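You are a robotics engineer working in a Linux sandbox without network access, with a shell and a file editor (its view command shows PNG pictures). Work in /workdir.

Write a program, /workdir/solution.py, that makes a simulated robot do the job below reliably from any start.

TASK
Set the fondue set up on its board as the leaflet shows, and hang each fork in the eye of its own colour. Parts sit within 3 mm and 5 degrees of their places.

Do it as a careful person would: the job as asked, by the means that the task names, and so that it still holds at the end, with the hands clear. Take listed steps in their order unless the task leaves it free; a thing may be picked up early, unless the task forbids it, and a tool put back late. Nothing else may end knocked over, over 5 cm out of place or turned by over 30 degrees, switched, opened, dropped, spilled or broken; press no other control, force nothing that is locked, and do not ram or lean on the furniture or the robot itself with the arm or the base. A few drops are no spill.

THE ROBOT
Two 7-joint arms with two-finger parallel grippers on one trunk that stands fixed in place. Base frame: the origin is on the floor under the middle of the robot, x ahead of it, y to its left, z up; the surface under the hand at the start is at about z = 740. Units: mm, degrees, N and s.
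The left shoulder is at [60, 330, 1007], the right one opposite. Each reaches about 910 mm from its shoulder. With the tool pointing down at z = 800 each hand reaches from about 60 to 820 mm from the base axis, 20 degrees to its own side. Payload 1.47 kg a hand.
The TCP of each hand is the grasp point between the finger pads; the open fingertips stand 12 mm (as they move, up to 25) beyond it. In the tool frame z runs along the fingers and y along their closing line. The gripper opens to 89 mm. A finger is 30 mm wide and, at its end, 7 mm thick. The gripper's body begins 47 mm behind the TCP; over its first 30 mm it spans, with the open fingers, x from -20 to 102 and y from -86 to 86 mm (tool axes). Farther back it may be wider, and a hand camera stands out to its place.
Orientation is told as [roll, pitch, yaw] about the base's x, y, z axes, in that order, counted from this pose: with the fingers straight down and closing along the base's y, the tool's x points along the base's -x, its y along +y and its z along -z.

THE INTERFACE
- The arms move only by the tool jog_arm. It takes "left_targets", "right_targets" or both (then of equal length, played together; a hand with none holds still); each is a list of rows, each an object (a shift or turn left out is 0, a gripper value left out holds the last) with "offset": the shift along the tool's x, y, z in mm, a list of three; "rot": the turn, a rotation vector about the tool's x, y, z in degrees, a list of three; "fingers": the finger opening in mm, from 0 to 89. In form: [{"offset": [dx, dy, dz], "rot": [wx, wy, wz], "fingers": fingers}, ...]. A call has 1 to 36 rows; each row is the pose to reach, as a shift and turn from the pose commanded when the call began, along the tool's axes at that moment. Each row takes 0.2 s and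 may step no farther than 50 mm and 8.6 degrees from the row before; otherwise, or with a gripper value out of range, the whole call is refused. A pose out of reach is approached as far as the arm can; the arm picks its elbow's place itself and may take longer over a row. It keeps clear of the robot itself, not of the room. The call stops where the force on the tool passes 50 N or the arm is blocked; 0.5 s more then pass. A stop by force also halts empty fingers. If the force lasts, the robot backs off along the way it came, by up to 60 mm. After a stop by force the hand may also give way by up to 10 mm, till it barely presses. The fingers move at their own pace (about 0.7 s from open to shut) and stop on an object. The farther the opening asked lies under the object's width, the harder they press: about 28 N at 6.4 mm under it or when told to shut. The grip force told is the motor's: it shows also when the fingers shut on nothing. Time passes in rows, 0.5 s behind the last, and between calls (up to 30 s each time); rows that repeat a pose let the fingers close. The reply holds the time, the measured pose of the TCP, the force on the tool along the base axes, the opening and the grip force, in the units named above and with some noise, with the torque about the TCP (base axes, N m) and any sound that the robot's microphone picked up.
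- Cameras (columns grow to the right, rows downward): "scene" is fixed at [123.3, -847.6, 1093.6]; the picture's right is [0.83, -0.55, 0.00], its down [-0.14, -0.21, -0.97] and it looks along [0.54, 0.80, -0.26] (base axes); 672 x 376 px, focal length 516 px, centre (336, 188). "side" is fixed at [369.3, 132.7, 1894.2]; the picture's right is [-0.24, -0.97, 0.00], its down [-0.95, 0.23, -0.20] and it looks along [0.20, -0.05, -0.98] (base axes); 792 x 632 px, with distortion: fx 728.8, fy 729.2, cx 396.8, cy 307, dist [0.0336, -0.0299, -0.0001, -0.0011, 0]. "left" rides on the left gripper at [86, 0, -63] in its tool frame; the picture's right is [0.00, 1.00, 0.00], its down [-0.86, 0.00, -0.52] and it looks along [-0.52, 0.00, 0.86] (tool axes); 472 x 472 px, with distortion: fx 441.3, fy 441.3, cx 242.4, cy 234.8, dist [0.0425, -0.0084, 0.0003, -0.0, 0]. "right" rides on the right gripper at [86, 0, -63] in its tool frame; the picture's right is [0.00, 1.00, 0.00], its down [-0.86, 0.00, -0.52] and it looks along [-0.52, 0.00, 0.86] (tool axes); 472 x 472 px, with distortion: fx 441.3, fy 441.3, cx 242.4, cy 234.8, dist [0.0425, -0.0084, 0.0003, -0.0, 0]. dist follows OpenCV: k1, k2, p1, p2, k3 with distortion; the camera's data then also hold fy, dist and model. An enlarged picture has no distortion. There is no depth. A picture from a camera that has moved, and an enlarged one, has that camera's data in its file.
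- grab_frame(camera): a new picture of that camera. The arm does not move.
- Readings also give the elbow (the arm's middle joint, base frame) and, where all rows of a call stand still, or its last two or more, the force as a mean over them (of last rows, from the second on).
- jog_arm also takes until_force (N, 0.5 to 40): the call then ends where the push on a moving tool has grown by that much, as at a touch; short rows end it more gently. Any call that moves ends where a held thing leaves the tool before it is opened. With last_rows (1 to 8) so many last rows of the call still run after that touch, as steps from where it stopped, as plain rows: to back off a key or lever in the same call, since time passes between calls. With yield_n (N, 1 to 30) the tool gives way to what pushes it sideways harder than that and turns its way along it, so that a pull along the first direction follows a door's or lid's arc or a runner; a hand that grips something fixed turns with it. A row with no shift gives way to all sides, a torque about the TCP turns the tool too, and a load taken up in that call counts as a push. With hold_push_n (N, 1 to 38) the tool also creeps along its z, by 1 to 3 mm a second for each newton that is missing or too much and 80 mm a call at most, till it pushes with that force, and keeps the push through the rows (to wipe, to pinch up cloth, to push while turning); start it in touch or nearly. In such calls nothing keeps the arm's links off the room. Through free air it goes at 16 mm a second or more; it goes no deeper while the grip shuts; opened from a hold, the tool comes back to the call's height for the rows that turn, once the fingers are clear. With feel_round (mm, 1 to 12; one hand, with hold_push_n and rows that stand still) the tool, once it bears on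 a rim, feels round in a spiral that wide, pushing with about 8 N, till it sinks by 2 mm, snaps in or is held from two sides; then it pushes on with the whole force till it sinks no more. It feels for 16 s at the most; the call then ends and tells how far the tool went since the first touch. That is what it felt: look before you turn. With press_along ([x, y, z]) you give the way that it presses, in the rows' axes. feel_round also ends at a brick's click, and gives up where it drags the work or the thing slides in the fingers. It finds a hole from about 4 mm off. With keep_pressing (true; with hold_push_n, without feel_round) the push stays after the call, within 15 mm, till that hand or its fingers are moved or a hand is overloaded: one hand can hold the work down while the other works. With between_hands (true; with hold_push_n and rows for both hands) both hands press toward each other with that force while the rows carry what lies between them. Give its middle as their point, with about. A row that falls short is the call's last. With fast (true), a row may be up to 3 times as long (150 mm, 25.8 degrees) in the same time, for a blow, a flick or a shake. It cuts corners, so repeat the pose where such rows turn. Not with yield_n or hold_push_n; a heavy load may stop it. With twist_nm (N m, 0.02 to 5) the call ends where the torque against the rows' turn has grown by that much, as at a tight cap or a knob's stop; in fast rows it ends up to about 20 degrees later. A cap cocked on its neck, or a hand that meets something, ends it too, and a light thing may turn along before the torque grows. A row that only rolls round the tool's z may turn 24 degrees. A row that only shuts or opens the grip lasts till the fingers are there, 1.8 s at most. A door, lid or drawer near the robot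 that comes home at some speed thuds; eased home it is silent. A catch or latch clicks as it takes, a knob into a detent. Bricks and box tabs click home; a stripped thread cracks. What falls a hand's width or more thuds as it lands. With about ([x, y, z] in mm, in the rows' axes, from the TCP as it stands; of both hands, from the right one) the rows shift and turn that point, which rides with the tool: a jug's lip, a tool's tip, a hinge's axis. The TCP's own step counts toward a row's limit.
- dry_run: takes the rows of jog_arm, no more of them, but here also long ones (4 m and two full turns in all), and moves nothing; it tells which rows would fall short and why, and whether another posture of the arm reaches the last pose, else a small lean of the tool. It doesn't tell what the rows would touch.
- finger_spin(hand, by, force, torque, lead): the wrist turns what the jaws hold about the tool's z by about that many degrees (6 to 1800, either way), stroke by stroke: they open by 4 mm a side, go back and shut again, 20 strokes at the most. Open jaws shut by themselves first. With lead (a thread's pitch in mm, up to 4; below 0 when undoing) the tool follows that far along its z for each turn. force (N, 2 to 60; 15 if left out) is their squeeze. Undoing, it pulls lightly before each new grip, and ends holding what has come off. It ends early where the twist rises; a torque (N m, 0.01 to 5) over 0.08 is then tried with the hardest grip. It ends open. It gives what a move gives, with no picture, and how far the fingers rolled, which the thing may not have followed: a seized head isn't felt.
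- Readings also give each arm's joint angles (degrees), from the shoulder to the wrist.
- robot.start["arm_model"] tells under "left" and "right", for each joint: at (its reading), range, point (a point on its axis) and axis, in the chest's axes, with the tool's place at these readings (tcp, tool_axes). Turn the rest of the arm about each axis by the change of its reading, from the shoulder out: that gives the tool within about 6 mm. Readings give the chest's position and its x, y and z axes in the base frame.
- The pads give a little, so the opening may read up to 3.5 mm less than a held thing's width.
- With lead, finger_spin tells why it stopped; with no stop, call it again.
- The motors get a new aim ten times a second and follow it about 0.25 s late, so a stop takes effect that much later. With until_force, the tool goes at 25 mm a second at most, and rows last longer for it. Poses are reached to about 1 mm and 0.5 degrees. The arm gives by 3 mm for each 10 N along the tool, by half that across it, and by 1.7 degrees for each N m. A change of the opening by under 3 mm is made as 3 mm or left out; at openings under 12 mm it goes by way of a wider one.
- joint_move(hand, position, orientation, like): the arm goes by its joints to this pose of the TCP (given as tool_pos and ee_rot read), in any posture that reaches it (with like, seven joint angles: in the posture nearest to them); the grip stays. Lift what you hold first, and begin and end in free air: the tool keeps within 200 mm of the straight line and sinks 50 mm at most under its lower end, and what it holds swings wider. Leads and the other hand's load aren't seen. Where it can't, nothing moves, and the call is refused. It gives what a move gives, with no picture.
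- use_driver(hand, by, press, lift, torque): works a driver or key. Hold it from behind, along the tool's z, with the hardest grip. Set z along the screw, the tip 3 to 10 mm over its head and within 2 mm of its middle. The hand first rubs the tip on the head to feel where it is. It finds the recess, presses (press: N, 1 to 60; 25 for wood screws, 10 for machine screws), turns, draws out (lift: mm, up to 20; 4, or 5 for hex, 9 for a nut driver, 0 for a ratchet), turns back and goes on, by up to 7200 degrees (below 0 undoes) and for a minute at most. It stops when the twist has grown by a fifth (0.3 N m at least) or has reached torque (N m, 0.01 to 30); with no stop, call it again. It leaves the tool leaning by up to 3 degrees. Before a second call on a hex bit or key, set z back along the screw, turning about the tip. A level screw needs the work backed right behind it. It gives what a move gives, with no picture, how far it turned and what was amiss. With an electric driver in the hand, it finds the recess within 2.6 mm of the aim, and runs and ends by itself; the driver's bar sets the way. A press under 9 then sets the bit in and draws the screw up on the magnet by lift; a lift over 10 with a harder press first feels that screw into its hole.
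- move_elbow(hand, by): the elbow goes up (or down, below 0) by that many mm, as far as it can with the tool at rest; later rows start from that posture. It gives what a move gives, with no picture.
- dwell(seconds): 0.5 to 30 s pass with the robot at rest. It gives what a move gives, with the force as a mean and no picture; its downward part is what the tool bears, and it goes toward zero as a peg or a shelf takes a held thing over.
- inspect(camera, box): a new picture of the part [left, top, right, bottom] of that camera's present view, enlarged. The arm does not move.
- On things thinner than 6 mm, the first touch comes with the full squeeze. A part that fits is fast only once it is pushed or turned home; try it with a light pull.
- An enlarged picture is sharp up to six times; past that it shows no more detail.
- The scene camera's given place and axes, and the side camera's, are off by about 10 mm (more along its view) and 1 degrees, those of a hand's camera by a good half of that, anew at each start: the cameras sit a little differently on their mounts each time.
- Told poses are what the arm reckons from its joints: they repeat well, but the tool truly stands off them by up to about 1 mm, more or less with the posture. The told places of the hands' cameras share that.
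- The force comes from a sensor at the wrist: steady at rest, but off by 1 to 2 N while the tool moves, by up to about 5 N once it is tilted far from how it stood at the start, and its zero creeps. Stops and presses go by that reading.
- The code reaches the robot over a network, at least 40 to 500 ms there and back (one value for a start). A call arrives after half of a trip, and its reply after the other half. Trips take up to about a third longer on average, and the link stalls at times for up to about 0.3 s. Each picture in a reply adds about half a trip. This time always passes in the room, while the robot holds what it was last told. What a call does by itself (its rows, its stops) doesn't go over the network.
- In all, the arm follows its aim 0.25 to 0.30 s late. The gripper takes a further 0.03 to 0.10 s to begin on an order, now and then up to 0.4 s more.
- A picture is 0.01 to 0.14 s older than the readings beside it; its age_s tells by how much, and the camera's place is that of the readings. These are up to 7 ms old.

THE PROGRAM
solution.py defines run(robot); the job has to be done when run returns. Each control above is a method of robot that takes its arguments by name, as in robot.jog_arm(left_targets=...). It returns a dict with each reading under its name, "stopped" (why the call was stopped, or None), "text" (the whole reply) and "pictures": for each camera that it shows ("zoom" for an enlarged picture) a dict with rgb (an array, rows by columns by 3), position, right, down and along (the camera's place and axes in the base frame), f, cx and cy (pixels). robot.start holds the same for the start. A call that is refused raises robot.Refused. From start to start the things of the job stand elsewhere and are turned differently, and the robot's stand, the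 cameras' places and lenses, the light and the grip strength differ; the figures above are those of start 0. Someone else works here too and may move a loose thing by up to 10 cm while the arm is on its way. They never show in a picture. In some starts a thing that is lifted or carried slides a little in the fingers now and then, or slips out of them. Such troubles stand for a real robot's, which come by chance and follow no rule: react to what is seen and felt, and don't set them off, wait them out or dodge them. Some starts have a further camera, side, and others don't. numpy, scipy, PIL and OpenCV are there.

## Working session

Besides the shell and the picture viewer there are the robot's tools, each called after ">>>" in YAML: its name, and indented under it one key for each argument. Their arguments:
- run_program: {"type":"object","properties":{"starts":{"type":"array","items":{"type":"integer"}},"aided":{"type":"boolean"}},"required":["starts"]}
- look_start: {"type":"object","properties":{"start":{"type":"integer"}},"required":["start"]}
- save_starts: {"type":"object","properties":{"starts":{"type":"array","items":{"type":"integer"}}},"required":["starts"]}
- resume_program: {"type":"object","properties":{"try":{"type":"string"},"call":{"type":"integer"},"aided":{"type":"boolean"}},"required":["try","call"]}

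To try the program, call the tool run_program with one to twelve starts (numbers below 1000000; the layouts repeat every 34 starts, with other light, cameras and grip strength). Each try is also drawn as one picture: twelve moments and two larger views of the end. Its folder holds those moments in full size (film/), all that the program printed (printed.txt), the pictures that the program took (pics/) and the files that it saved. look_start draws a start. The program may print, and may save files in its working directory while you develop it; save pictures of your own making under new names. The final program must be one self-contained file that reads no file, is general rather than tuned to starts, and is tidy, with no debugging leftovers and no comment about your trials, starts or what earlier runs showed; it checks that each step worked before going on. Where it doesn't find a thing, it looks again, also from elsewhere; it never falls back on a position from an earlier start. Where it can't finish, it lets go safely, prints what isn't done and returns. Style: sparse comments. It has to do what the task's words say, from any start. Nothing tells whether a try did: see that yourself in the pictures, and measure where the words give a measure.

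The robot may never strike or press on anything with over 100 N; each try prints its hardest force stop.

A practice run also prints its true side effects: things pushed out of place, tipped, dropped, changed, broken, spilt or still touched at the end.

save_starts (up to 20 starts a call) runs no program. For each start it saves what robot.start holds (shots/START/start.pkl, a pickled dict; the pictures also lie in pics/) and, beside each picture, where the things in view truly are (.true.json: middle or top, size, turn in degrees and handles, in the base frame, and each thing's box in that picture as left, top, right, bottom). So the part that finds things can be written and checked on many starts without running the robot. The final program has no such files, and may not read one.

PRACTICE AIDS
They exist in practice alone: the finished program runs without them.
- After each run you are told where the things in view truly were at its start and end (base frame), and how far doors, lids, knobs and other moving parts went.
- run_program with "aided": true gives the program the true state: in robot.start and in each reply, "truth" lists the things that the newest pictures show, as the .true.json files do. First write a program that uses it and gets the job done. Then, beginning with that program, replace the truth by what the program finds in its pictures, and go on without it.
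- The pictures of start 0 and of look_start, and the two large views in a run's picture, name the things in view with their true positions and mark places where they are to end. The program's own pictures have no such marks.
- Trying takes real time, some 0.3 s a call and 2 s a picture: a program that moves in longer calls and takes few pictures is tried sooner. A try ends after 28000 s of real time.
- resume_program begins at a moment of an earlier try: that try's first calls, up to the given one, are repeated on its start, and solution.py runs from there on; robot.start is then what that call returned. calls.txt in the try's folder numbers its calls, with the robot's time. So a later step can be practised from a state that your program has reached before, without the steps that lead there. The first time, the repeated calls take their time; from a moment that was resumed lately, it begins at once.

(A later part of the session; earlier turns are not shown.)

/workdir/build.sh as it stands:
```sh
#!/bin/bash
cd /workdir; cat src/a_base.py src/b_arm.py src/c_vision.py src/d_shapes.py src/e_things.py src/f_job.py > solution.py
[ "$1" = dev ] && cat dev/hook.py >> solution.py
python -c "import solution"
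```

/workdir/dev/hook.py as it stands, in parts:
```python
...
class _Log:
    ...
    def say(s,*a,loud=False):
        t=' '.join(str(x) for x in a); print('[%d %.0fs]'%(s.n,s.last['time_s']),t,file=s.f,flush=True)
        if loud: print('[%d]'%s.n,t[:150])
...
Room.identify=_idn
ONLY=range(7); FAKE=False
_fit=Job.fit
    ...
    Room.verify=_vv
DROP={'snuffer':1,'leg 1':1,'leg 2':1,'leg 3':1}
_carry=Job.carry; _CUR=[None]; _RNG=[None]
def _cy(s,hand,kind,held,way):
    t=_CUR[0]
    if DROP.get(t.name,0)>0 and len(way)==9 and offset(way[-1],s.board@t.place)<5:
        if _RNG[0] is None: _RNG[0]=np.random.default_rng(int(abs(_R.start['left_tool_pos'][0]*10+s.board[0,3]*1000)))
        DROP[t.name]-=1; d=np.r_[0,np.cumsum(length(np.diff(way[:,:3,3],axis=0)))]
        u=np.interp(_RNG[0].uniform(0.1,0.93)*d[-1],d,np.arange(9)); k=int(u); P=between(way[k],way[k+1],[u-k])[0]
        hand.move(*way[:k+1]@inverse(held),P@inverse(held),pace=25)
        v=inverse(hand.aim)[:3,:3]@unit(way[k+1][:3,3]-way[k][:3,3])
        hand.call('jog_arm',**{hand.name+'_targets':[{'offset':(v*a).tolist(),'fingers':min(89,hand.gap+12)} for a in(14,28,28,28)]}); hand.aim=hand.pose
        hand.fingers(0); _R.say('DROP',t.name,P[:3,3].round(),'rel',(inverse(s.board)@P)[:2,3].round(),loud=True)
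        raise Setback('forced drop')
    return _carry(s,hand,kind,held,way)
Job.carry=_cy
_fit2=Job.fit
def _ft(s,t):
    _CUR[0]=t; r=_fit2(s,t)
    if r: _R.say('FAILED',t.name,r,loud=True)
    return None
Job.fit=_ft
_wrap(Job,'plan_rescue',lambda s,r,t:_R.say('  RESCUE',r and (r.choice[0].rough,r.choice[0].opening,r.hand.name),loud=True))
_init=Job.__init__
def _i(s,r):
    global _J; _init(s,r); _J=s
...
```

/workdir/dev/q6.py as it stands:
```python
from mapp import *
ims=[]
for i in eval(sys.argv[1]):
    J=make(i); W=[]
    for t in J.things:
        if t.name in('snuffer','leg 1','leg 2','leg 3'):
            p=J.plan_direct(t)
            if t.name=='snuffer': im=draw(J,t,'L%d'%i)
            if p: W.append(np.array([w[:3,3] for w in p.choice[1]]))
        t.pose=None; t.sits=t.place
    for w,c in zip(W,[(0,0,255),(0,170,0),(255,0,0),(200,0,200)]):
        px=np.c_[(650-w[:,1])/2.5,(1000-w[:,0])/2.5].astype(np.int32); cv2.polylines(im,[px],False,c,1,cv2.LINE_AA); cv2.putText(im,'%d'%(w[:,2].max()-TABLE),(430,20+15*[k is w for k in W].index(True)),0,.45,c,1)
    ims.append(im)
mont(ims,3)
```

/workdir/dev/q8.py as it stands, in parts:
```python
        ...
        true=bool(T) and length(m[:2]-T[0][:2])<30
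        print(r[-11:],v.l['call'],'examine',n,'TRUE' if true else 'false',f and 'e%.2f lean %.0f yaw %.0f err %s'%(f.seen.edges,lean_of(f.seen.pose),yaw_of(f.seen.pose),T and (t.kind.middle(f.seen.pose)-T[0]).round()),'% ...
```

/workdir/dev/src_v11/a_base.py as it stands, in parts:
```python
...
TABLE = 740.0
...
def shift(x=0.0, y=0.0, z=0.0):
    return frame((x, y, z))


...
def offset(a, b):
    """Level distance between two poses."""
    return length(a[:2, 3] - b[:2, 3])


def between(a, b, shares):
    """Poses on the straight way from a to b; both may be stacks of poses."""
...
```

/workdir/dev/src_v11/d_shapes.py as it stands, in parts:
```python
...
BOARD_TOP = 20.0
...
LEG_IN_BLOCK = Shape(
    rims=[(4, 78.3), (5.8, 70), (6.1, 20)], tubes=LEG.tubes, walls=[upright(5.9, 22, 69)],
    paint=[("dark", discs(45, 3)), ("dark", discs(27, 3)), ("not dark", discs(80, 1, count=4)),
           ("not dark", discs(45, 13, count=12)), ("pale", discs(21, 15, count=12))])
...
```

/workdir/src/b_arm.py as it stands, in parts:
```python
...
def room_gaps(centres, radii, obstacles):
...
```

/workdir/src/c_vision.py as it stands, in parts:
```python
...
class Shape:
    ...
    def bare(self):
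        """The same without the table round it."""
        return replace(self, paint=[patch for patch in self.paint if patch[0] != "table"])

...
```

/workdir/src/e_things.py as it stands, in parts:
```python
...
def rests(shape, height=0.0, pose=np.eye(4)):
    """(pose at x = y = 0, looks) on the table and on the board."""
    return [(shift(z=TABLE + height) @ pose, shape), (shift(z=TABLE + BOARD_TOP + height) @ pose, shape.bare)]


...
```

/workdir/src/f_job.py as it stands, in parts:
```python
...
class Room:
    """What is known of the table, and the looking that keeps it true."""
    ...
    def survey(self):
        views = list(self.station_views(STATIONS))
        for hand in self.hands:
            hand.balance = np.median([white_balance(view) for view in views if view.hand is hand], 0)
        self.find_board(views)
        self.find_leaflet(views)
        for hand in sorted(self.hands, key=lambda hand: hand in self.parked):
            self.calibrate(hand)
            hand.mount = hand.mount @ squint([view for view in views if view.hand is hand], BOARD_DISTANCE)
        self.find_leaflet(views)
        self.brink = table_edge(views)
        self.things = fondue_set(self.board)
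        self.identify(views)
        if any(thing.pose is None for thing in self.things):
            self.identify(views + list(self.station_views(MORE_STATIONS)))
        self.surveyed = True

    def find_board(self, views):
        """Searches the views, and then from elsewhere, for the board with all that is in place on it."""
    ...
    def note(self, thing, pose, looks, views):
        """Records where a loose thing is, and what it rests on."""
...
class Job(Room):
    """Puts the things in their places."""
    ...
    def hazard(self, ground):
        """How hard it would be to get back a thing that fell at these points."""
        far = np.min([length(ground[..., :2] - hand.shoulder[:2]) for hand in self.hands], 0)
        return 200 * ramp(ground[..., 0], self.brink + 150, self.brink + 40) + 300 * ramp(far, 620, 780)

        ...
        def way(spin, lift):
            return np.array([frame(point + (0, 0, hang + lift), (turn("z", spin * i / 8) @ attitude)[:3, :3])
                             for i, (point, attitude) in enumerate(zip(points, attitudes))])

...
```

View /workdir/dev/m.png

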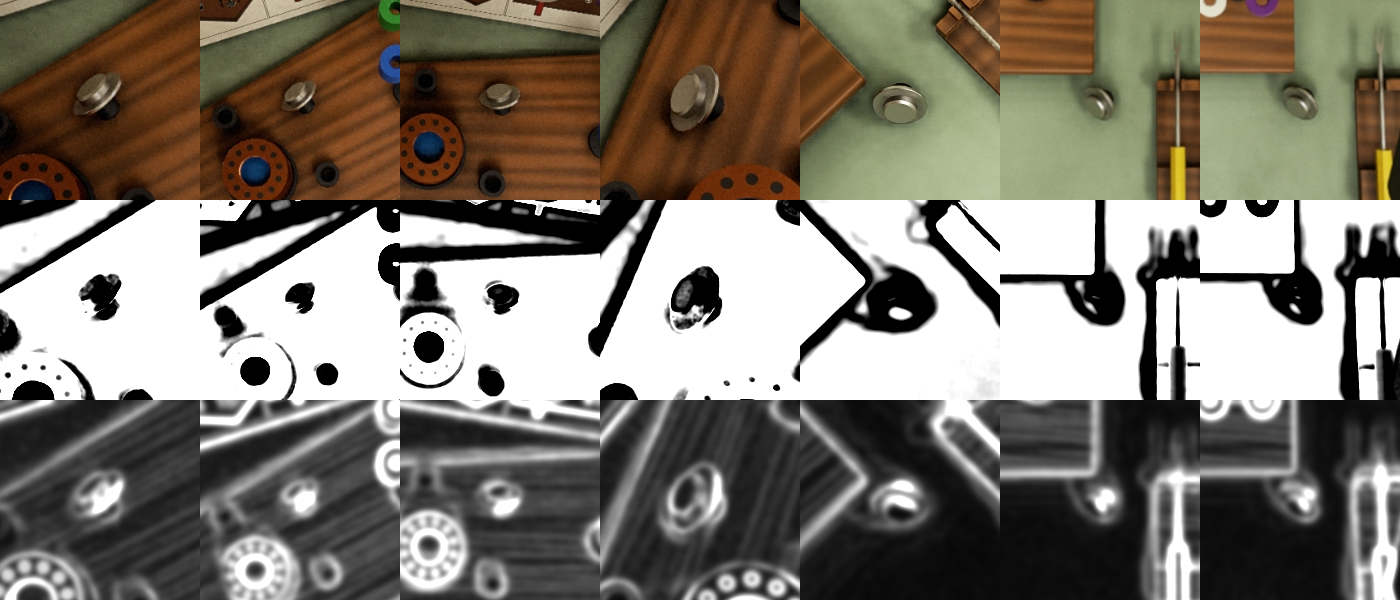

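```bash
cd /workdir && grep -n '"table"' src/*.py | cut -c1-150; python - <<'E'
def sub(p,old,new,n=1):
    s=open(p).read(); assert s.count(old)==n,(s.count(old),old); open(p,'w').write(s.replace(old,new))
sub('src/c_vision.py','''        """The same without the table round it."""
        return replace(self, paint=[patch for patch in self.paint if patch[0] != "table"])''','''        """The same without the ground round it."""
        return replace(self, paint=[patch for patch in self.paint if patch[0] not in ("table", "ground")])''')
sub('src/e_things.py','''    return [(shift(z=TABLE + height) @ pose, shape), (shift(z=TABLE + BOARD_TOP + height) @ pose, shape.bare)]''',
'''    raised = replace(shape, paint=[("ground" if colour == "table" else colour, patch) for colour, patch in shape.paint])
    return [(shift(z=TABLE + height) @ pose, shape), (shift(z=TABLE + BOARD_TOP + height) @ pose, raised)]''')
E
cd dev; (timeout 250 python q8.py ../src '../runs/051_start29' > q8a.txt 2>&1 &) ; timeout 250 python q8.py ../src '../runs/051_start20' '../runs/051_start[069]' '../runs/051_start14' > q8b.txt 2>&1; sleep 15;  grep -v "false None" q8a.txt; echo NEW; grep -v "false None" q8b.txt
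```

```text
src/c_vision.py:52:        return replace(self, paint=[patch for patch in self.paint if patch[0] != "table"])
src/c_vision.py:199:                "pale": tint(52, 15, 0.26, 0.55) * ramp(value, 0.5, 0.8), "table": tint(102, 32, 0.16, 0.4),
src/c_vision.py:202:        maps["paper"] *= 1 - maps["table"]
src/c_vision.py:204:        maps["ground"] = np.maximum(maps["table"] * smooth, maps["wood"])
src/c_vision.py:452:    paint = [("table", segment((0, -500, 0), (0, 500, 0), 50))]
src/d_shapes.py:47:    paint=[("not table", discs(24, 6, 24)), ("wood", discs(24, 8, 20)), ("table", discs(8, 38, count=12))])
src/d_shapes.py:50:    paint=[("not table", discs(31, 6, 18)), ("blue", discs(28, 4, 12)), ("table", discs(10, 34, count=12))])
src/d_shapes.py:54:           ("table", discs(5, 37, count=12))])
src/d_shapes.py:58:    paint=[("dark", discs(20, 2, 6)), ("not table", discs(8, 14)), ("table", discs(3, 27, count=12))])
src/d_shapes.py:88:    paint=[("not table", np.vstack([discs(66, 45), discs(66, 64, count=24)])), ("table", discs(40, 88, count=12)),
src/d_shapes.py:94:    paint=[("not table", discs(12, 46, 62)), ("table", discs(2, 78, count=12)), ("not wood", discs(12, 54))])
src/d_shapes.py:123:    ("table", segment((-14, -200, 0), (-14, 200, 0), 16)),
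src/d_shapes.py:126:    ("table", np.vstack([segment((-10, y, 0), (30, y, 0), 4) for y in (235, -235)]))])
src/e_things.py:91:        paint = [(colour, inner) for colour in colours] + [("table", outer)]
051_start29 110 find burner_cover rank [0] of 8 2s
051_start29 113 examine burner_cover TRUE e0.99 lean 0 yaw -0 err [1. 1. 3.] 3s
051_start29 172 find snuffer rank [0] of 7 2s
051_start29 190 find snuffer rank [0] of 10 1s
051_start29 194 examine snuffer false e0.66 lean 85 yaw -176 err [204.  60.  19.] 3s
051_start29 257 find snuffer rank [4] of 11 2s
051_start29 357 find snuffer rank [4] of 7 1s
051_start29 360 examine snuffer false e0.87 lean 129 yaw 1 err [182. 149.  20.] 1s
051_start29 381 examine snuffer TRUE e0.83 lean 129 yaw 137 err [-0.  1.  0.] 3s
051_start29 431 find snuffer rank [3] of 8 1s
051_start29 444 find snuffer rank [0] of 6 1s
051_start29 457 find snuffer rank [0] of 6 1s
051_start29 460 find snuffer rank [0] of 8 2s
051_start29 463 examine snuffer false e0.76 lean 129 yaw -7 err [201. 139.  20.] 2s
051_start29 481 find snuffer rank [1] of 9 1s
051_start29 525 find snuffer rank [3] of 10 2s
NEW
/051_start0 148 find snuffer rank [0] of 4 1s
/051_start0 151 examine snuffer TRUE e0.83 lean 0 yaw -0 err [-0. -1. -1.] 3s
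051_start14 76 find burner_bowl rank [0] of 7 2s
051_start14 80 examine burner_bowl TRUE e0.96 lean 0 yaw -0 err [ 2. -1.  5.] 3s
051_start14 140 find burner_cover rank [0] of 7 2s
051_start14 144 examine burner_cover TRUE e1.00 lean 0 yaw 0 err [ 1. -1.  3.] 3s
051_start14 194 find snuffer rank [0] of 7 1s
051_start14 197 examine snuffer TRUE e0.83 lean 0 yaw -0 err [-0. -1. -1.] 4s
051_start20 149 find snuffer rank [0] of 1 1s
051_start20 179 find snuffer rank [6] of 11 1s
051_start20 219 find snuffer rank [1] of 6 1s
051_start20 235 examine snuffer TRUE e0.97 lean 129 yaw 17 err [1. 0. 0.] 2s
051_start20 259 find snuffer rank [0] of 6 1s
051_start20 262 examine snuffer TRUE e0.84 lean 129 yaw -2 err [ 1. -0.  1.] 3s
051_start20 289 find snuffer rank [0] of 9 1s
051_start20 292 examine snuffer TRUE e0.79 lean 0 yaw -0 err [ 1.  1. -1.] 3s
051_start20 314 find snuffer rank [0] of 8 1s
051_start20 317 examine snuffer TRUE e0.80 lean 0 yaw 0 err [ 1. -0. -1.] 4s
/051_start6 145 find snuffer rank [0] of 6 1s
/051_start6 148 examine snuffer TRUE e0.73 lean 129 yaw 4 err [ 1. -0.  0.] 3s
/051_start6 173 find snuffer rank [0] of 7 1s
/051_start6 177 examine snuffer TRUE e0.82 lean 129 yaw -1 err [ 0. -1.  1.] 3s
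/051_start6 205 find snuffer rank [0] of 10 1s
/051_start6 208 examine snuffer TRUE e0.82 lean 0 yaw 0 err [-0. -1. -1.] 3s
/051_start9 135 find snuffer rank [0] of 6 2s
/051_start9 138 examine snuffer TRUE e0.74 lean 129 yaw -10 err [ 0. -1.  0.] 3s
/051_start9 166 find snuffer rank [0] of 6 1s
/051_start9 169 examine snuffer TRUE e0.77 lean 129 yaw -3 err [-0. -0.  1.] 3s
/051_start9 196 find snuffer rank [0] of 9 1s
/051_start9 199 examine snuffer TRUE e0.82 lean 0 yaw 0 err [ 0. -0. -1.] 4s
```

```bash
cd /workdir/dev && sed -i "s/f and 'e%.2f lean %.0f yaw %.0f err %s'%(f.seen.edges,/f and 'e%.2f p%.2f lead %.2f lean %.0f yaw %.0f err %s'%(f.seen.edges,f.seen.paint,paint_score(f.views,f.seen.pose[None],replace(f.looks,paint=f.looks.paint[:1]))[0],/" q8.py && (timeout 250 python q8.py ../src '../runs/051_start29' > q8a.txt 2>&1 &) ; timeout 250 python q8.py ../src '../runs/051_start20' '../runs/051_start[69]' > q8b.txt 2>&1; sleep 45;  grep -hv "false None\| find " q8a.txt q8b.txt; grep -h "examine .* e[01]" ../runs/0[345]*/out.txt | awk '{for(i=1;i<=NF;i++) if($i~/^e[01]\./){print $4,$(i+1)}}' | sort | awk '{n[$1]++; if(n[$1]<=8) s[$1]=s[$1]" "$2} END{for(k in n) print k,n[k],s[k]}'
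```

```text
051_start20 235 examine snuffer TRUE e0.97 p0.86 lead 0.76 lean 129 yaw 17 err [1. 0. 0.] 3s
051_start20 262 examine snuffer TRUE e0.84 p0.96 lead 0.93 lean 129 yaw -2 err [ 1. -0.  1.] 3s
051_start20 292 examine snuffer TRUE e0.79 p0.96 lead 1.00 lean 0 yaw -0 err [ 1.  1. -1.] 4s
051_start20 317 examine snuffer TRUE e0.80 p0.85 lead 1.00 lean 0 yaw 0 err [ 1. -0. -1.] 4s
/051_start6 148 examine snuffer TRUE e0.73 p1.00 lead 1.00 lean 129 yaw 4 err [ 1. -0.  0.] 3s
/051_start6 177 examine snuffer TRUE e0.82 p0.97 lead 0.94 lean 129 yaw -1 err [ 0. -1.  1.] 3s
/051_start6 208 examine snuffer TRUE e0.82 p0.99 lead 1.00 lean 0 yaw 0 err [-0. -1. -1.] 3s
/051_start9 138 examine snuffer TRUE e0.74 p0.97 lead 0.94 lean 129 yaw -10 err [ 0. -1.  0.] 3s
/051_start9 169 examine snuffer TRUE e0.77 p0.97 lead 0.94 lean 129 yaw -3 err [-0. -0.  1.] 3s
/051_start9 199 examine snuffer TRUE e0.82 p0.99 lead 1.00 lean 0 yaw 0 err [ 0. -0. -1.] 4s
stove 11  p0.86 p0.86 p0.89 p0.89 p0.89 p0.89 p0.89 p0.92
purple 4  p0.99 p1.00 p1.00 p1.00
leg 59  p0.81 p0.84 p0.85 p0.86 p0.87 p0.89 p0.89 p0.89
red 10  p0.85 p0.85 p0.90 p0.90 p0.95 p0.95 p0.95 p0.96
fuel 6  p1.00 p1.00 p1.00 p1.00 p1.00 p1.00
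yellow 1  p0.93
white 10  p0.75 p0.77 p0.81 p0.84 p0.95 p0.96 p1.00 p1.00
snuffer 26  p0.71 p0.77 p0.77 p0.77 p0.81 p0.81 p0.82 p0.82
pot 53  p0.58 p0.61 p0.62 p0.63 p0.64 p0.64 p0.64 p0.64
burner 15  p0.93 p0.93 p0.95 p0.95 p0.95 p0.96 p0.96 p0.97
splash 6  p0.76 p0.80 p0.82 p0.83 p0.83 p0.87
green 5  p0.97 p1.00 p1.00 p1.00 p1.00
blue 1  p0.90grep: q8a.txt: binary file matches
```

```bash
cd /workdir/dev && sleep 20; grep -ahv "false None\| find " q8a.txt; pgrep -f q8.py
```

```text
051_start29 113 examine burner_cover TRUE e0.99 p1.00 lead 1.00 lean 0 yaw -0 err [1. 1. 3.] 5s
051_start29 194 examine snuffer false e0.66 p0.57 lead 0.68 lean 85 yaw -176 err [204.  60.  19.] 3s
051_start29 360 examine snuffer false e0.87 p0.49 lead 0.41 lean 129 yaw 1 err [182. 149.  20.] 1s
051_start29 381 examine snuffer TRUE e0.83 p0.95 lead 0.99 lean 129 yaw 137 err [-0.  1.  0.] 4s
051_start29 463 examine snuffer false e0.76 p0.72 lead 0.83 lean 129 yaw -7 err [201. 139.  20.] 2s
051_start29 641 examine snuffer TRUE e0.83 p0.94 lead 0.98 lean 129 yaw 135 err [-0.  1.  0.] 3s
051_start29 719 examine snuffer TRUE e1.17 p0.86 lead 0.82 lean 129 yaw 77 err [-0.  1.  0.] 3s
051_start29 761 examine snuffer TRUE e0.81 p0.99 lead 1.00 lean 0 yaw 0 err [-0. -0. -1.] 3s
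```

```bash
cd /workdir && sed -i 's/+ 300 \* ramp(far, 620, 780)/+ 100 * ramp(far, 620, 780)/' src/f_job.py && cd dev && timeout 500 python q6.py "[0,6,9,14,20,29,3,11,17]"
```

```text
(no output)
```

View /workdir/dev/m.png

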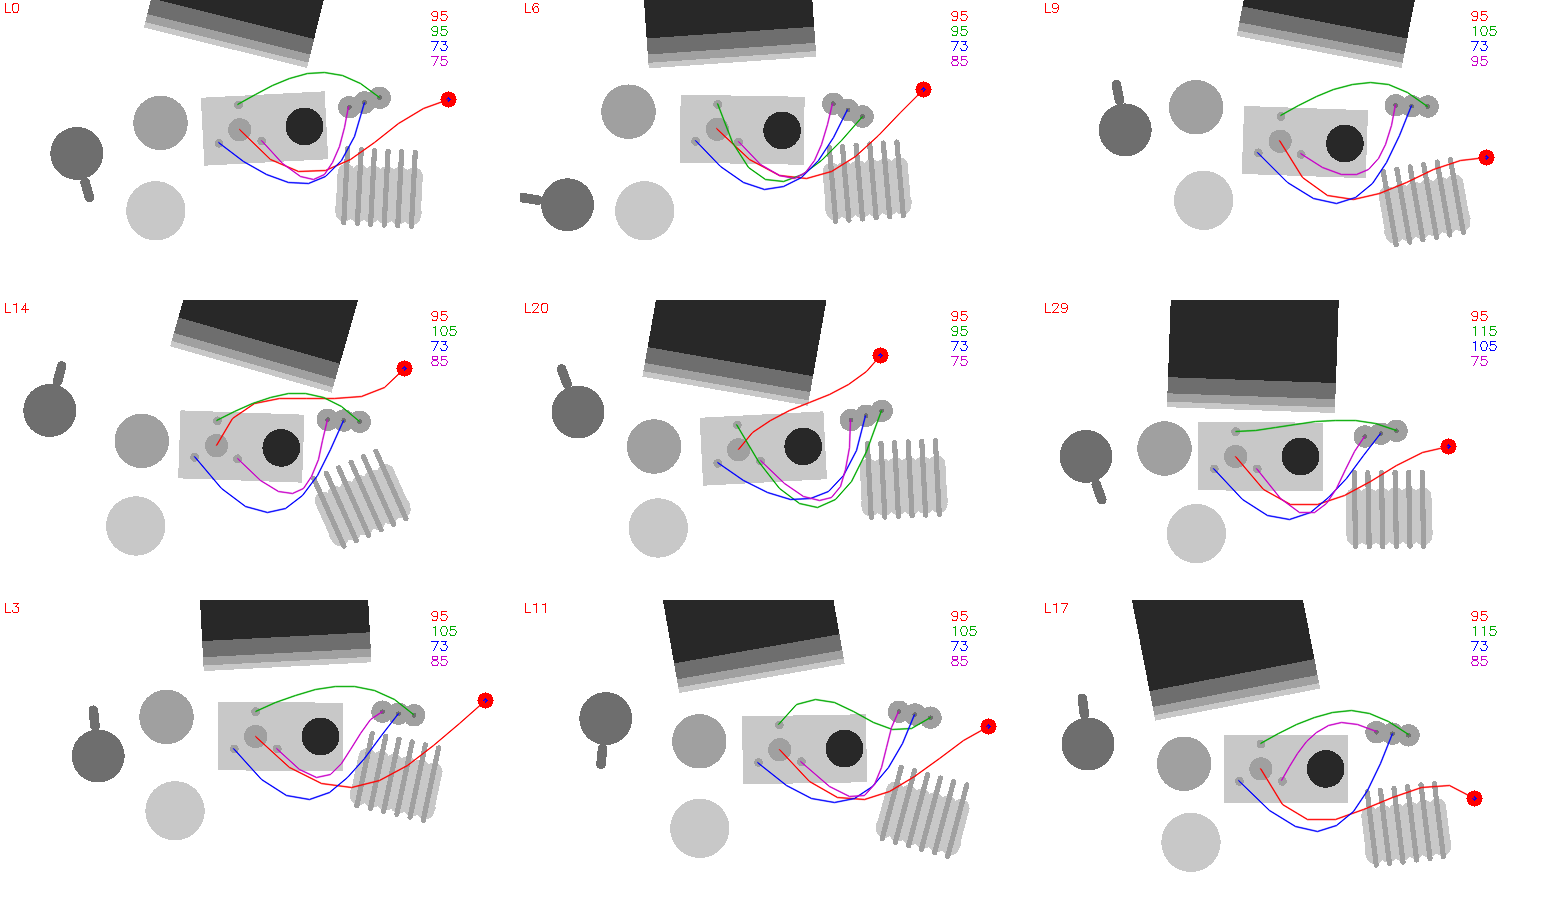

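```bash
cd /workdir && python - <<'E'
def sub(p,old,new,n=1):
    s=open(p).read(); assert s.count(old)==n,(s.count(old),old); open(p,'w').write(s.replace(old,new))
f='src/f_job.py'
sub(f,'''        self.surveyed = True

''','''        legs = [thing for thing in self.things if thing.looks is LEG_IN_BLOCK]
        for leg, pose in zip(legs, sorted((leg.pose for leg in legs), key=lambda pose: offset(pose, self.board))):
            self.note(leg, pose, leg.looks, views)
        self.surveyed = True

''')
h='dev/hook.py'
sub(h,"DROP={'snuffer':1,'leg 1':1,'leg 2':1,'leg 3':1}","DROP={'snuffer':1,'leg 1':2}; RACKDROP=True; CAP=330")
sub(h,"ONLY=range(7)","ONLY=range(5)")
sub(h,"k=int(u); P=between","""k=int(u)
        if RACKDROP and t.name=='snuffer':
            us=np.arange(0,7.9,.1); pts=np.array([between(way[int(x)],way[int(x)+1],[x%1])[0][:3,3]*(1,1,0) for x in us])
            g=room_gaps(pts,0,[p for o in s.things if o.kind.hangs for p in o.holder]); ok=us[g<=0]
            if len(ok): u=max(0,_RNG[0].choice(ok)-.2); k=int(u); _R.say('over rack',loud=True)
        P=between""")
sub(h,"    _CUR[0]=t; r=_fit2(s,t)\n","""    _CUR[0]=t; _CUR[1:]=[_R.n]
    try: r=_fit2(s,t)
    except Cap: r='cap'
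""")
sub(h,"_fit2=Job.fit\n","""_fit2=Job.fit
class Cap(Exception): pass
_ex2=Room.examine
def _ex(s,t,*a):
    if len(_CUR)>1 and _R.n-_CUR[1]>CAP: raise Cap()
    return _ex2(s,t,*a)
Room.examine=_ex
""")
sub(h,"_init=Job.__init__\n","if DROP: Job.put_slat_back=lambda s:True\n_init=Job.__init__\n")
E
./build.sh dev
```

```text
(no output)
```

>>> run_program:
  starts: [3,11,17,0,9]
  aided: true

```text
start 3: the program ran to its end; ended at 618 s after 297 calls; force stops 0; side effects: none; picture: runs/052_start3/film.png
truly, at the start (base frame, mm): fondue board middle [660.0, -50.0, 812.0], turned -90.0 degrees; stove leg middle [722.0, -305.0, 785.0], turned -96.0 degrees; stove leg middle [717.0, -345.0, 785.0], turned -96.0 degrees; stove leg middle [713.0, -384.0, 785.0], turned -96.0 degrees; burner bowl middle [495.0, -41.0, 753.0], turned 170.0 degrees; fuel tin middle [455.0, -179.0, 756.0], turned -111.0 degrees; burner cover middle [495.0, 59.0, 747.0], turned -7.0 degrees; burner snuffer middle [749.0, -563.0, 752.0], turned 147.0 degrees; stove ring middle [484.0, 214.0, 756.0], turned -88.0 degrees; fondue pot middle [641.0, 409.0, 775.0], turned 96.0 degrees; splash guard middle [709.0, 235.0, 753.0], turned -86.0 degrees; red fondue fork middle [556.0, -360.0, 761.0], turned -102.0 degrees; yellow fondue fork middle [577.0, -260.0, 761.0], turned -102.0 degrees; green fondue fork middle [541.0, -426.0, 761.0], turned -102.0 degrees; blue fondue fork middle [563.0, -327.0, 761.0], turned -102.0 degrees; white fondue fork middle [570.0, -294.0, 761.0], turned -102.0 degrees
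truly, at the end (base frame, mm): fondue board middle [660.0, -50.0, 812.0], turned -90.0 degrees; stove leg middle [722.0, 12.0, 800.0], turned 113.0 degrees; stove leg middle [717.0, -345.0, 785.0], turned -96.0 degrees; stove leg middle [713.0, -384.0, 785.0], turned -96.0 degrees; burner bowl middle [660.0, 12.0, 773.0], turned -117.0 degrees; fuel tin middle [661.0, 12.0, 780.0], turned -87.0 degrees; burner cover middle [660.0, 11.0, 793.0], turned -4.0 degrees; burner snuffer middle [558.0, -309.0, 761.0], turned -180.0 degrees; stove ring middle [484.0, 214.0, 756.0], turned -88.0 degrees; fondue pot middle [641.0, 409.0, 775.0], turned 96.0 degrees; splash guard middle [709.0, 235.0, 753.0], turned -86.0 degrees; red fondue fork middle [556.0, -360.0, 761.0], turned -102.0 degrees; yellow fondue fork middle [577.0, -260.0, 761.0], turned -102.0 degrees; green fondue fork middle [541.0, -426.0, 761.0], turned -102.0 degrees; blue fondue fork middle [563.0, -328.0, 761.0], turned -102.0 degrees; white fondue fork middle [571.0, -292.0, 761.0], turned -103.0 degrees
[59]   slat [475.2 215.8] -88
[125] over rack
[129] DROP snuffer [ 553. -307.  795.] rel [ 156. -108.]
[130]   SETBACK look snuffer in transfer: forced drop 
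[144]   found snuffer loose rel [ 318.1 -103.   -30. ] lean 180.0 yaw 89.9 err[ 0.1  2.1 25. ] 
[144]   RESCUE None
[144]   SETBACK find snuffer in transfer: no hand can take it to its place 
[156]   found snuffer loose rel [ 318.1 -103.2  -30. ] lean 180.0 yaw 89.9 err[ 0.   2.2 25. ] 
[156]   RESCUE None
[156]   SETBACK find snuffer in transfer: no hand can take it to its place 
[168]   found snuffer loose rel [ 318.  -103.2  -30. ] lean 180.0 yaw 89.9 err[-0.   2.2 25. ] 
[168]   RESCUE None
[168]   SETBACK find snuffer in transfer: no hand can take it to its place 
[180]   found snuffer loose rel [ 318.1 -103.1  -30. ] lean 180.0 yaw 89.9 err[ 0.1  2.2 25. ] 
[180]   RESCUE None
[180]   SETBACK find snuffer in transfer: no hand can take it to its place 
[181] FAILED snuffer no hand can take it to its place
[194] DROP leg 1 [ 766. -219.  795.] rel [ 69. 105.]
[195]   SETBACK look leg_1 in transfer: forced drop 
[237]   found leg 1 loose rel [219.9  13.2 -14. ] lean 90.0 yaw 132.8 err[29.2 27.6  8. ] 
[255]   set down leg 1 [520. 330. 746.] lean 90
[269]   found leg 1 loose rel [-323.  -201.3  -14. ] lean 90.0 yaw 90.0 err[40.1  0.2  8. ] 
Not done: snuffer, leg 2, leg 3, stove ring, pot, splash guard, green fork, yellow fork, blue fork, red fork, white fork, purple fork
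rss 499 time 617

start 11: the program ran to its end; ended at 630 s after 322 calls; force stops 0; side effects: none; picture: runs/052_start11/film.png
truly, at the start (base frame, mm): fondue board middle [628.0, -60.0, 812.0], turned -89.0 degrees; stove leg middle [722.0, -296.0, 785.0], turned -101.0 degrees; stove leg middle [715.0, -336.0, 785.0], turned -101.0 degrees; stove leg middle [707.0, -375.0, 785.0], turned -101.0 degrees; burner bowl middle [458.0, -14.0, 753.0], turned -163.0 degrees; fuel tin middle [490.0, -103.0, 756.0], turned 72.0 degrees; burner cover middle [394.0, -172.0, 747.0], turned 74.0 degrees; burner snuffer middle [684.0, -521.0, 752.0], turned -49.0 degrees; stove ring middle [440.0, 201.0, 756.0], turned -95.0 degrees; fondue pot middle [675.0, 440.0, 775.0], turned -96.0 degrees; splash guard middle [648.0, 203.0, 753.0], turned 98.0 degrees; red fondue fork middle [467.0, -376.0, 761.0], turned -105.0 degrees; yellow fondue fork middle [494.0, -278.0, 761.0], turned -105.0 degrees; green fondue fork middle [450.0, -442.0, 761.0], turned -105.0 degrees; blue fondue fork middle [476.0, -344.0, 761.0], turned -105.0 degrees; white fondue fork middle [485.0, -311.0, 761.0], turned -105.0 degrees
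truly, at the end (base frame, mm): fondue board middle [628.0, -60.0, 812.0], turned -89.0 degrees; stove leg middle [688.0, 4.0, 800.0], turned -44.0 degrees; stove leg middle [715.0, -336.0, 785.0], turned -101.0 degrees; stove leg middle [707.0, -375.0, 785.0], turned -101.0 degrees; burner bowl middle [626.0, 2.0, 773.0], turned -152.0 degrees; fuel tin middle [626.0, 1.0, 780.0], turned 27.0 degrees; burner cover middle [627.0, 2.0, 793.0], turned 41.0 degrees; burner snuffer middle [627.0, 2.0, 806.0], turned -6.0 degrees; stove ring middle [440.0, 201.0, 756.0], turned -95.0 degrees; fondue pot middle [675.0, 440.0, 775.0], turned -96.0 degrees; splash guard middle [648.0, 203.0, 753.0], turned 98.0 degrees; red fondue fork middle [467.0, -376.0, 761.0], turned -105.0 degrees; yellow fondue fork middle [494.0, -278.0, 761.0], turned -105.0 degrees; green fondue fork middle [450.0, -442.0, 761.0], turned -105.0 degrees; blue fondue fork middle [476.0, -344.0, 761.0], turned -105.0 degrees; white fondue fork middle [484.0, -310.0, 761.0], turned -105.0 degrees
[59]   slat [435.  203.3] -94
[129] DROP snuffer [ 596. -352.  795.] rel [191. -38.]
[130]   SETBACK look snuffer in transfer: forced drop 
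[144]   found snuffer loose rel [326.4 -37.  -54. ] lean 0.0 yaw 88.6 err[ 0.  -0.4 -0. ] 
[177] DROP leg 1 [ 739. -252.  795.] rel [ 94. 106.]
[178]   SETBACK look leg_1 in transfer: forced drop 
[228]   found leg 1 loose rel [256.3  44.2 -20. ] lean 0.0 yaw 91.0 err[-0.5  0.1 -0. ] 
[242] DROP leg 1 [750. -88. 785.] rel [-69. 121.]
[243]   SETBACK look leg_1 in transfer: forced drop 
[267]   found leg 1 loose rel [ 98.5  61.2 -14. ] lean 90.0 yaw -165.4 err[-11.3  38.3   7. ] 
[284]   set down leg 1 [520. 330. 746.] lean 90
[296]   found leg 1 loose rel [-330.8 -160.8  -14. ] lean 90.0 yaw 89.0 err[39.5  0.1  7. ] 
Not done: leg 2, leg 3, stove ring, pot, splash guard, green fork, yellow fork, blue fork, red fork, white fork, purple fork
rss 503 time 630

start 17: the program ran to its end; ended at 604 s after 311 calls; force stops 0; side effects: none; picture: runs/052_start17/film.png
truly, at the start (base frame, mm): fondue board middle [579.0, 37.0, 812.0], turned -90.0 degrees; stove leg middle [671.0, -190.0, 785.0], turned -96.0 degrees; stove leg middle [667.0, -230.0, 785.0], turned -96.0 degrees; stove leg middle [663.0, -270.0, 785.0], turned -96.0 degrees; burner bowl middle [338.0, 103.0, 753.0], turned -71.0 degrees; fuel tin middle [447.0, 136.0, 756.0], turned -169.0 degrees; burner cover middle [434.0, 42.0, 747.0], turned 112.0 degrees; burner snuffer middle [505.0, -437.0, 752.0], turned -87.0 degrees; stove ring middle [405.0, 274.0, 756.0], turned -89.0 degrees; fondue pot middle [671.0, 535.0, 775.0], turned 97.0 degrees; splash guard middle [592.0, 291.0, 753.0], turned -89.0 degrees; red fondue fork middle [443.0, -279.0, 761.0], turned -83.0 degrees; yellow fondue fork middle [430.0, -178.0, 761.0], turned -83.0 degrees; green fondue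 fork middle [451.0, -346.0, 761.0], turned -83.0 degrees; blue fondue fork middle [438.0, -245.0, 761.0], turned -83.0 degrees; white fondue fork middle [434.0, -211.0, 761.0], turned -83.0 degrees
truly, at the end (base frame, mm): fondue board middle [579.0, 37.0, 812.0], turned -90.0 degrees; stove leg middle [641.0, 99.0, 800.0], turned -76.0 degrees; stove leg middle [667.0, -230.0, 785.0], turned -96.0 degrees; stove leg middle [663.0, -270.0, 785.0], turned -96.0 degrees; burner bowl middle [578.0, 99.0, 773.0], turned -56.0 degrees; fuel tin middle [579.0, 99.0, 780.0], turned -165.0 degrees; burner cover middle [578.0, 99.0, 793.0], turned 126.0 degrees; burner snuffer middle [579.0, 98.0, 806.0], turned -3.0 degrees; stove ring middle [405.0, 274.0, 756.0], turned -89.0 degrees; fondue pot middle [671.0, 535.0, 775.0], turned 97.0 degrees; splash guard middle [592.0, 291.0, 753.0], turned -89.0 degrees; red fondue fork middle [443.0, -279.0, 761.0], turned -83.0 degrees; yellow fondue fork middle [430.0, -178.0, 761.0], turned -82.0 degrees; green fondue fork middle [451.0, -346.0, 761.0], turned -83.0 degrees; blue fondue fork middle [438.0, -245.0, 761.0], turned -83.0 degrees; white fondue fork middle [434.0, -211.0, 761.0], turned -84.0 degrees
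[60]   slat [400.7 275.4] -90
[125] over rack
[128] DROP snuffer [ 487. -189.  795.] rel [126. -94.]
[129]   SETBACK look snuffer in transfer: forced drop 
[183]   found snuffer loose rel [286.9 -95.  -34.8] lean 9.6 yaw -61.4 err[-1.4 -0.3  6.2] 
[217] DROP leg 1 [696. -21. 800.] rel [-40. 117.]
[218]   SETBACK look leg_1 in transfer: forced drop 
[244]   found leg 1 loose rel [121.6  54.4 -20. ] lean 0.0 yaw 89.9 err[0.  0.5 0. ] 
[258] DROP leg 1 [691.  -4. 795.] rel [-57. 112.]
[259]   SETBACK look leg_1 in transfer: forced drop 
[290]   found leg 1 loose rel [101.6  48.1 -20. ] lean 0.0 yaw 88.9 err[0.5 0.4 0. ] 
Not done: leg 2, leg 3, stove ring, pot, splash guard, green fork, yellow fork, blue fork, red fork, white fork, purple fork
rss 502 time 604

start 0: the program ran to its end; ended at 1109 s after 592 calls; force stops 0; side effects: none; picture: runs/052_start0/film.png
truly, at the start (base frame, mm): fondue board middle [680.0, -10.0, 812.0], turned -87.0 degrees; stove leg middle [733.0, -222.0, 785.0], turned -72.0 degrees; stove leg middle [745.0, -260.0, 785.0], turned -72.0 degrees; stove leg middle [757.0, -298.0, 785.0], turned -72.0 degrees; burner bowl middle [453.0, 136.0, 753.0], turned -83.0 degrees; fuel tin middle [519.0, -90.0, 756.0], turned 99.0 degrees; burner cover middle [447.0, 3.0, 747.0], turned -14.0 degrees; burner snuffer middle [751.0, -472.0, 752.0], turned 34.0 degrees; stove ring middle [484.0, 261.0, 756.0], turned -94.0 degrees; fondue pot middle [589.0, 451.0, 775.0], turned -74.0 degrees; splash guard middle [694.0, 250.0, 753.0], turned -104.0 degrees; red fondue fork middle [531.0, -314.0, 761.0], turned -93.0 degrees; yellow fondue fork middle [537.0, -213.0, 761.0], turned -93.0 degrees; green fondue fork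 middle [528.0, -382.0, 761.0], turned -93.0 degrees; blue fondue fork middle [533.0, -280.0, 761.0], turned -93.0 degrees; white fondue fork middle [535.0, -247.0, 761.0], turned -93.0 degrees
truly, at the end (base frame, mm): fondue board middle [680.0, -10.0, 812.0], turned -87.0 degrees; stove leg middle [779.0, -84.0, 746.0], turned 0.0 degrees; stove leg middle [745.0, -260.0, 785.0], turned -72.0 degrees; stove leg middle [757.0, -298.0, 785.0], turned -72.0 degrees; burner bowl middle [677.0, 51.0, 773.0], turned -141.0 degrees; fuel tin middle [677.0, 51.0, 780.0], turned 117.0 degrees; burner cover middle [677.0, 52.0, 793.0], turned 2.0 degrees; burner snuffer middle [595.0, -235.0, 759.0], turned 46.0 degrees; stove ring middle [484.0, 261.0, 756.0], turned -94.0 degrees; fondue pot middle [589.0, 451.0, 775.0], turned -74.0 degrees; splash guard middle [694.0, 250.0, 753.0], turned -104.0 degrees; red fondue fork middle [531.0, -314.0, 761.0], turned -93.0 degrees; yellow fondue fork middle [537.0, -212.0, 761.0], turned -92.0 degrees; green fondue fork middle [528.0, -382.0, 761.0], turned -93.0 degrees; blue fondue fork middle [533.0, -280.0, 761.0], turned -93.0 degrees; white fondue fork middle [535.0, -247.0, 761.0], turned -94.0 degrees
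[60]   slat [478.9 261.3] -94
[126] over rack
[129] DROP snuffer [ 580. -230.  795.] rel [ 114. -110.]
[130]   SETBACK look snuffer in transfer: forced drop 
[425]   SETBACK examine snuffer in examine: no camera gets there 0.56/0.94 0.32/0.95 1.06/0.72 0.55/0.69 0.31/0.99 0.11/1.00
[425]   SETBACK examine snuffer in examine: no camera gets there 
[443]   found snuffer loose rel [367.2  73.2 -34. ] lean 129.0 yaw -140.9 err[172.5 -77.3  28. ] 
[443]   RESCUE None
[443]   SETBACK find snuffer in transfer: no hand can take it to its place 
[455] FAILED snuffer cap
[469] DROP leg 1 [ 800. -133.  805.] rel [ 28. 115.]
[470]   SETBACK look leg_1 in transfer: forced drop 
[512]   found leg 1 loose rel [180.1  35.8 -14. ] lean 90.0 yaw -2.0 err[  3.9 -40.2   7. ] 
[512]   RESCUE None
[512]   SETBACK find leg_1 in transfer: no hand can take it to its place 
[529]   found leg 1 loose rel [107.7  25.5   6.5] lean 107.6 yaw -173.3 err[-9.9 31.6 27.5] 
[529]   RESCUE None
[529]   SETBACK find leg_1 in transfer: no hand can take it to its place 
[546]   found leg 1 loose rel [100.3  26.5   6. ] lean 90.0 yaw 179.9 err[-9.2 39.1 27. ] 
[546]   RESCUE (True, 34.0, 'left')
[552]   SETBACK look leg_1 in pick: it has been moved 
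[571]   found leg 1 loose rel [106.3  25.9   6. ] lean 106.1 yaw -174.6 err[-9.5 33.  27. ] 
[571]   RESCUE None
[571]   SETBACK find leg_1 in transfer: no hand can take it to its place 
[589]   found leg 1 loose rel [178.7  36.  -14. ] lean 90.0 yaw -1.4 err[  4.1 -38.9   7. ] 
[589]   RESCUE None
[589]   SETBACK find leg_1 in transfer: no hand can take it to its place 
[590] FAILED leg 1 no hand can take it to its place
Not done: snuffer, leg 1, leg 2, leg 3, stove ring, pot, splash guard, green fork, yellow fork, blue fork, red fork, white fork, purple fork
rss 500 time 1109

start 9: the program ran to its end; ended at 782 s after 428 calls; force stops 0; side effects: none; picture: runs/052_start9/film.png
truly, at the start (base frame, mm): fondue board middle [646.0, -11.0, 812.0], turned -92.0 degrees; stove leg middle [738.0, -238.0, 785.0], turned -92.0 degrees; stove leg middle [736.0, -278.0, 785.0], turned -92.0 degrees; stove leg middle [735.0, -318.0, 785.0], turned -92.0 degrees; burner bowl middle [497.0, 100.0, 753.0], turned 159.0 degrees; fuel tin middle [512.0, -105.0, 756.0], turned -98.0 degrees; burner cover middle [427.0, -103.0, 747.0], turned 157.0 degrees; burner snuffer middle [607.0, -467.0, 752.0], turned 34.0 degrees; stove ring middle [510.0, 244.0, 756.0], turned -79.0 degrees; fondue pot middle [706.0, 444.0, 775.0], turned 101.0 degrees; splash guard middle [733.0, 261.0, 753.0], turned -83.0 degrees; red fondue fork middle [499.0, -324.0, 761.0], turned -80.0 degrees; yellow fondue fork middle [481.0, -223.0, 761.0], turned -80.0 degrees; green fondue fork middle [511.0, -391.0, 761.0], turned -80.0 degrees; blue fondue fork middle [493.0, -290.0, 761.0], turned -80.0 degrees; white fondue fork middle [487.0, -257.0, 761.0], turned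 -80.0 degrees
truly, at the end (base frame, mm): fondue board middle [731.0, -12.0, 812.0], turned -91.0 degrees; stove leg middle [794.0, 50.0, 800.0], turned 13.0 degrees; stove leg middle [736.0, -278.0, 785.0], turned -92.0 degrees; stove leg middle [735.0, -318.0, 785.0], turned -92.0 degrees; burner bowl middle [732.0, 50.0, 773.0], turned 165.0 degrees; fuel tin middle [733.0, 50.0, 780.0], turned -76.0 degrees; burner cover middle [732.0, 50.0, 793.0], turned -177.0 degrees; burner snuffer middle [733.0, 50.0, 806.0], turned 79.0 degrees; stove ring middle [510.0, 244.0, 756.0], turned -79.0 degrees; fondue pot middle [706.0, 444.0, 775.0], turned 101.0 degrees; splash guard middle [733.0, 261.0, 753.0], turned -83.0 degrees; red fondue fork middle [499.0, -324.0, 761.0], turned -80.0 degrees; yellow fondue fork middle [481.0, -223.0, 761.0], turned -80.0 degrees; green fondue fork middle [511.0, -391.0, 761.0], turned -80.0 degrees; blue fondue fork middle [493.0, -290.0, 761.0], turned -80.0 degrees; white fondue fork middle [487.0, -257.0, 761.0], turned -80.0 degrees
[59]   slat [503.2 242.1] -77
[70]   SETBACK sight burner_bowl in sight: the board has been moved 0.74/0.73 0.74/0.73 -0.01/1.00
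[76]   set down burner bowl [497.   99.7 740. ] lean 0
[101]   found burner bowl loose rel [ -48.3 -234.6  -20. ] lean 0.0 yaw 90.3 err[-1.2 -0.8 -0. ] 
[188] DROP snuffer [ 635. -224.  792.] rel [112. -95.]
[189]   SETBACK look snuffer in transfer: forced drop 
[227]   found snuffer loose rel [ 215.3 -122.1  -34. ] lean 129.0 yaw -156.7 err[-4.2  8.  33. ] 
[245]   set down snuffer [580.  360.  769.9] lean 129
[260]   found snuffer loose rel [-310.  -153.9  -34. ] lean 129.0 yaw 91.0 err[ 9.  -0.5 33. ] 
[278]   set down snuffer [580.  360.  752.2] lean 40
[293]   found snuffer loose rel [-308.7 -158.5  -54. ] lean 0.0 yaw 90.3 err[-0.6 -0.8 -0. ] 
[329] DROP leg 1 [600. -93. 797.] rel [ -19. -130.]
[330]   SETBACK look leg_1 in transfer: forced drop 
[368]   found leg 1 loose rel [ 142.9 -192.3  -20. ] lean 0.0 yaw 90.2 err[-0.9 -0.5 -0. ] 
[381] DROP leg 1 [645.  -9. 794.] rel [-103.  -86.]
[382]   SETBACK look leg_1 in transfer: forced drop 
[397]   found leg 1 loose rel [  56.6 -168.2  -14. ] lean 90.0 yaw 83.8 err[38.6 -5.3  7. ] 
Not done: leg 2, leg 3, stove ring, pot, splash guard, green fork, yellow fork, blue fork, red fork, white fork, purple fork
rss 500 time 782
```

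```bash
cd /workdir; ls; wc -l src/*.py; cat build.sh; ls dev | head -100
```

```text
build.sh
dev
pics
runs
shots
solution.py
src
start0
   141 src/a_base.py
   375 src/b_arm.py
   483 src/c_vision.py
   126 src/d_shapes.py
   237 src/e_things.py
   844 src/f_job.py
  2206 total
#!/bin/bash
cd /workdir; cat src/a_base.py src/b_arm.py src/c_vision.py src/d_shapes.py src/e_things.py src/f_job.py > solution.py
[ "$1" = dev ] && cat dev/hook.py >> solution.py
python -c "import solution"
a1.py
a2.py
a3.py
a3.txt
a4.py
a5.py
a5a.txt
a5b.txt
a6.py
a7.py
a8.py
b1.py
b10.py
b11.py
b12.py
b2.py
b3.py
b4.py
b5.py
b6.py
b7.py
b8.py
b9.py
cal.pkl
cal_009_start30.pkl
cal_011_start2.pkl
cal_011_start22.pkl
cal_011_start3.pkl
cal_011_start4.pkl
cal_011_start6.pkl
cal_011_start8.pkl
chk.py
end11.txt
ends.py
f0.pkl
f1.pkl
final_v10.py
final_v11.py
final_v9.py
fn.pkl
fo.pkl
forks.pkl
forks2.pkl
forks2s.pkl
forkss.pkl
g0.py
g1.npy
g1.py
g2.py
g3.py
held.pkl
heldall.pkl
hook.py
kin0.py
kin1.py
leaf.py
lg.py
m.png
m1.png
m_ends.png
m_mis.png
mapp.py
mc0.pkl
mc0.py
mc1.pkl
mc1.py
mca0.txt
mca1.txt
mcb0.txt
mcb1.txt
mcc0.txt
mcc1.txt
mcr_a_0.pkl
mcr_a_1.pkl
mcr_b_0.pkl
mcr_b_1.pkl
mis.py
mont.py
o1.txt
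o17.txt
o18.txt
o2.txt
off.py
p1.py
p2.py
p3.py
p4.py
p5.py
p6.py
p7.py
p8.pkl
p8.py
p9.py
potc.pkl
potp.pkl
potpaint.pkl
potviews.pkl
q1.py
q10.py
q2.py
```

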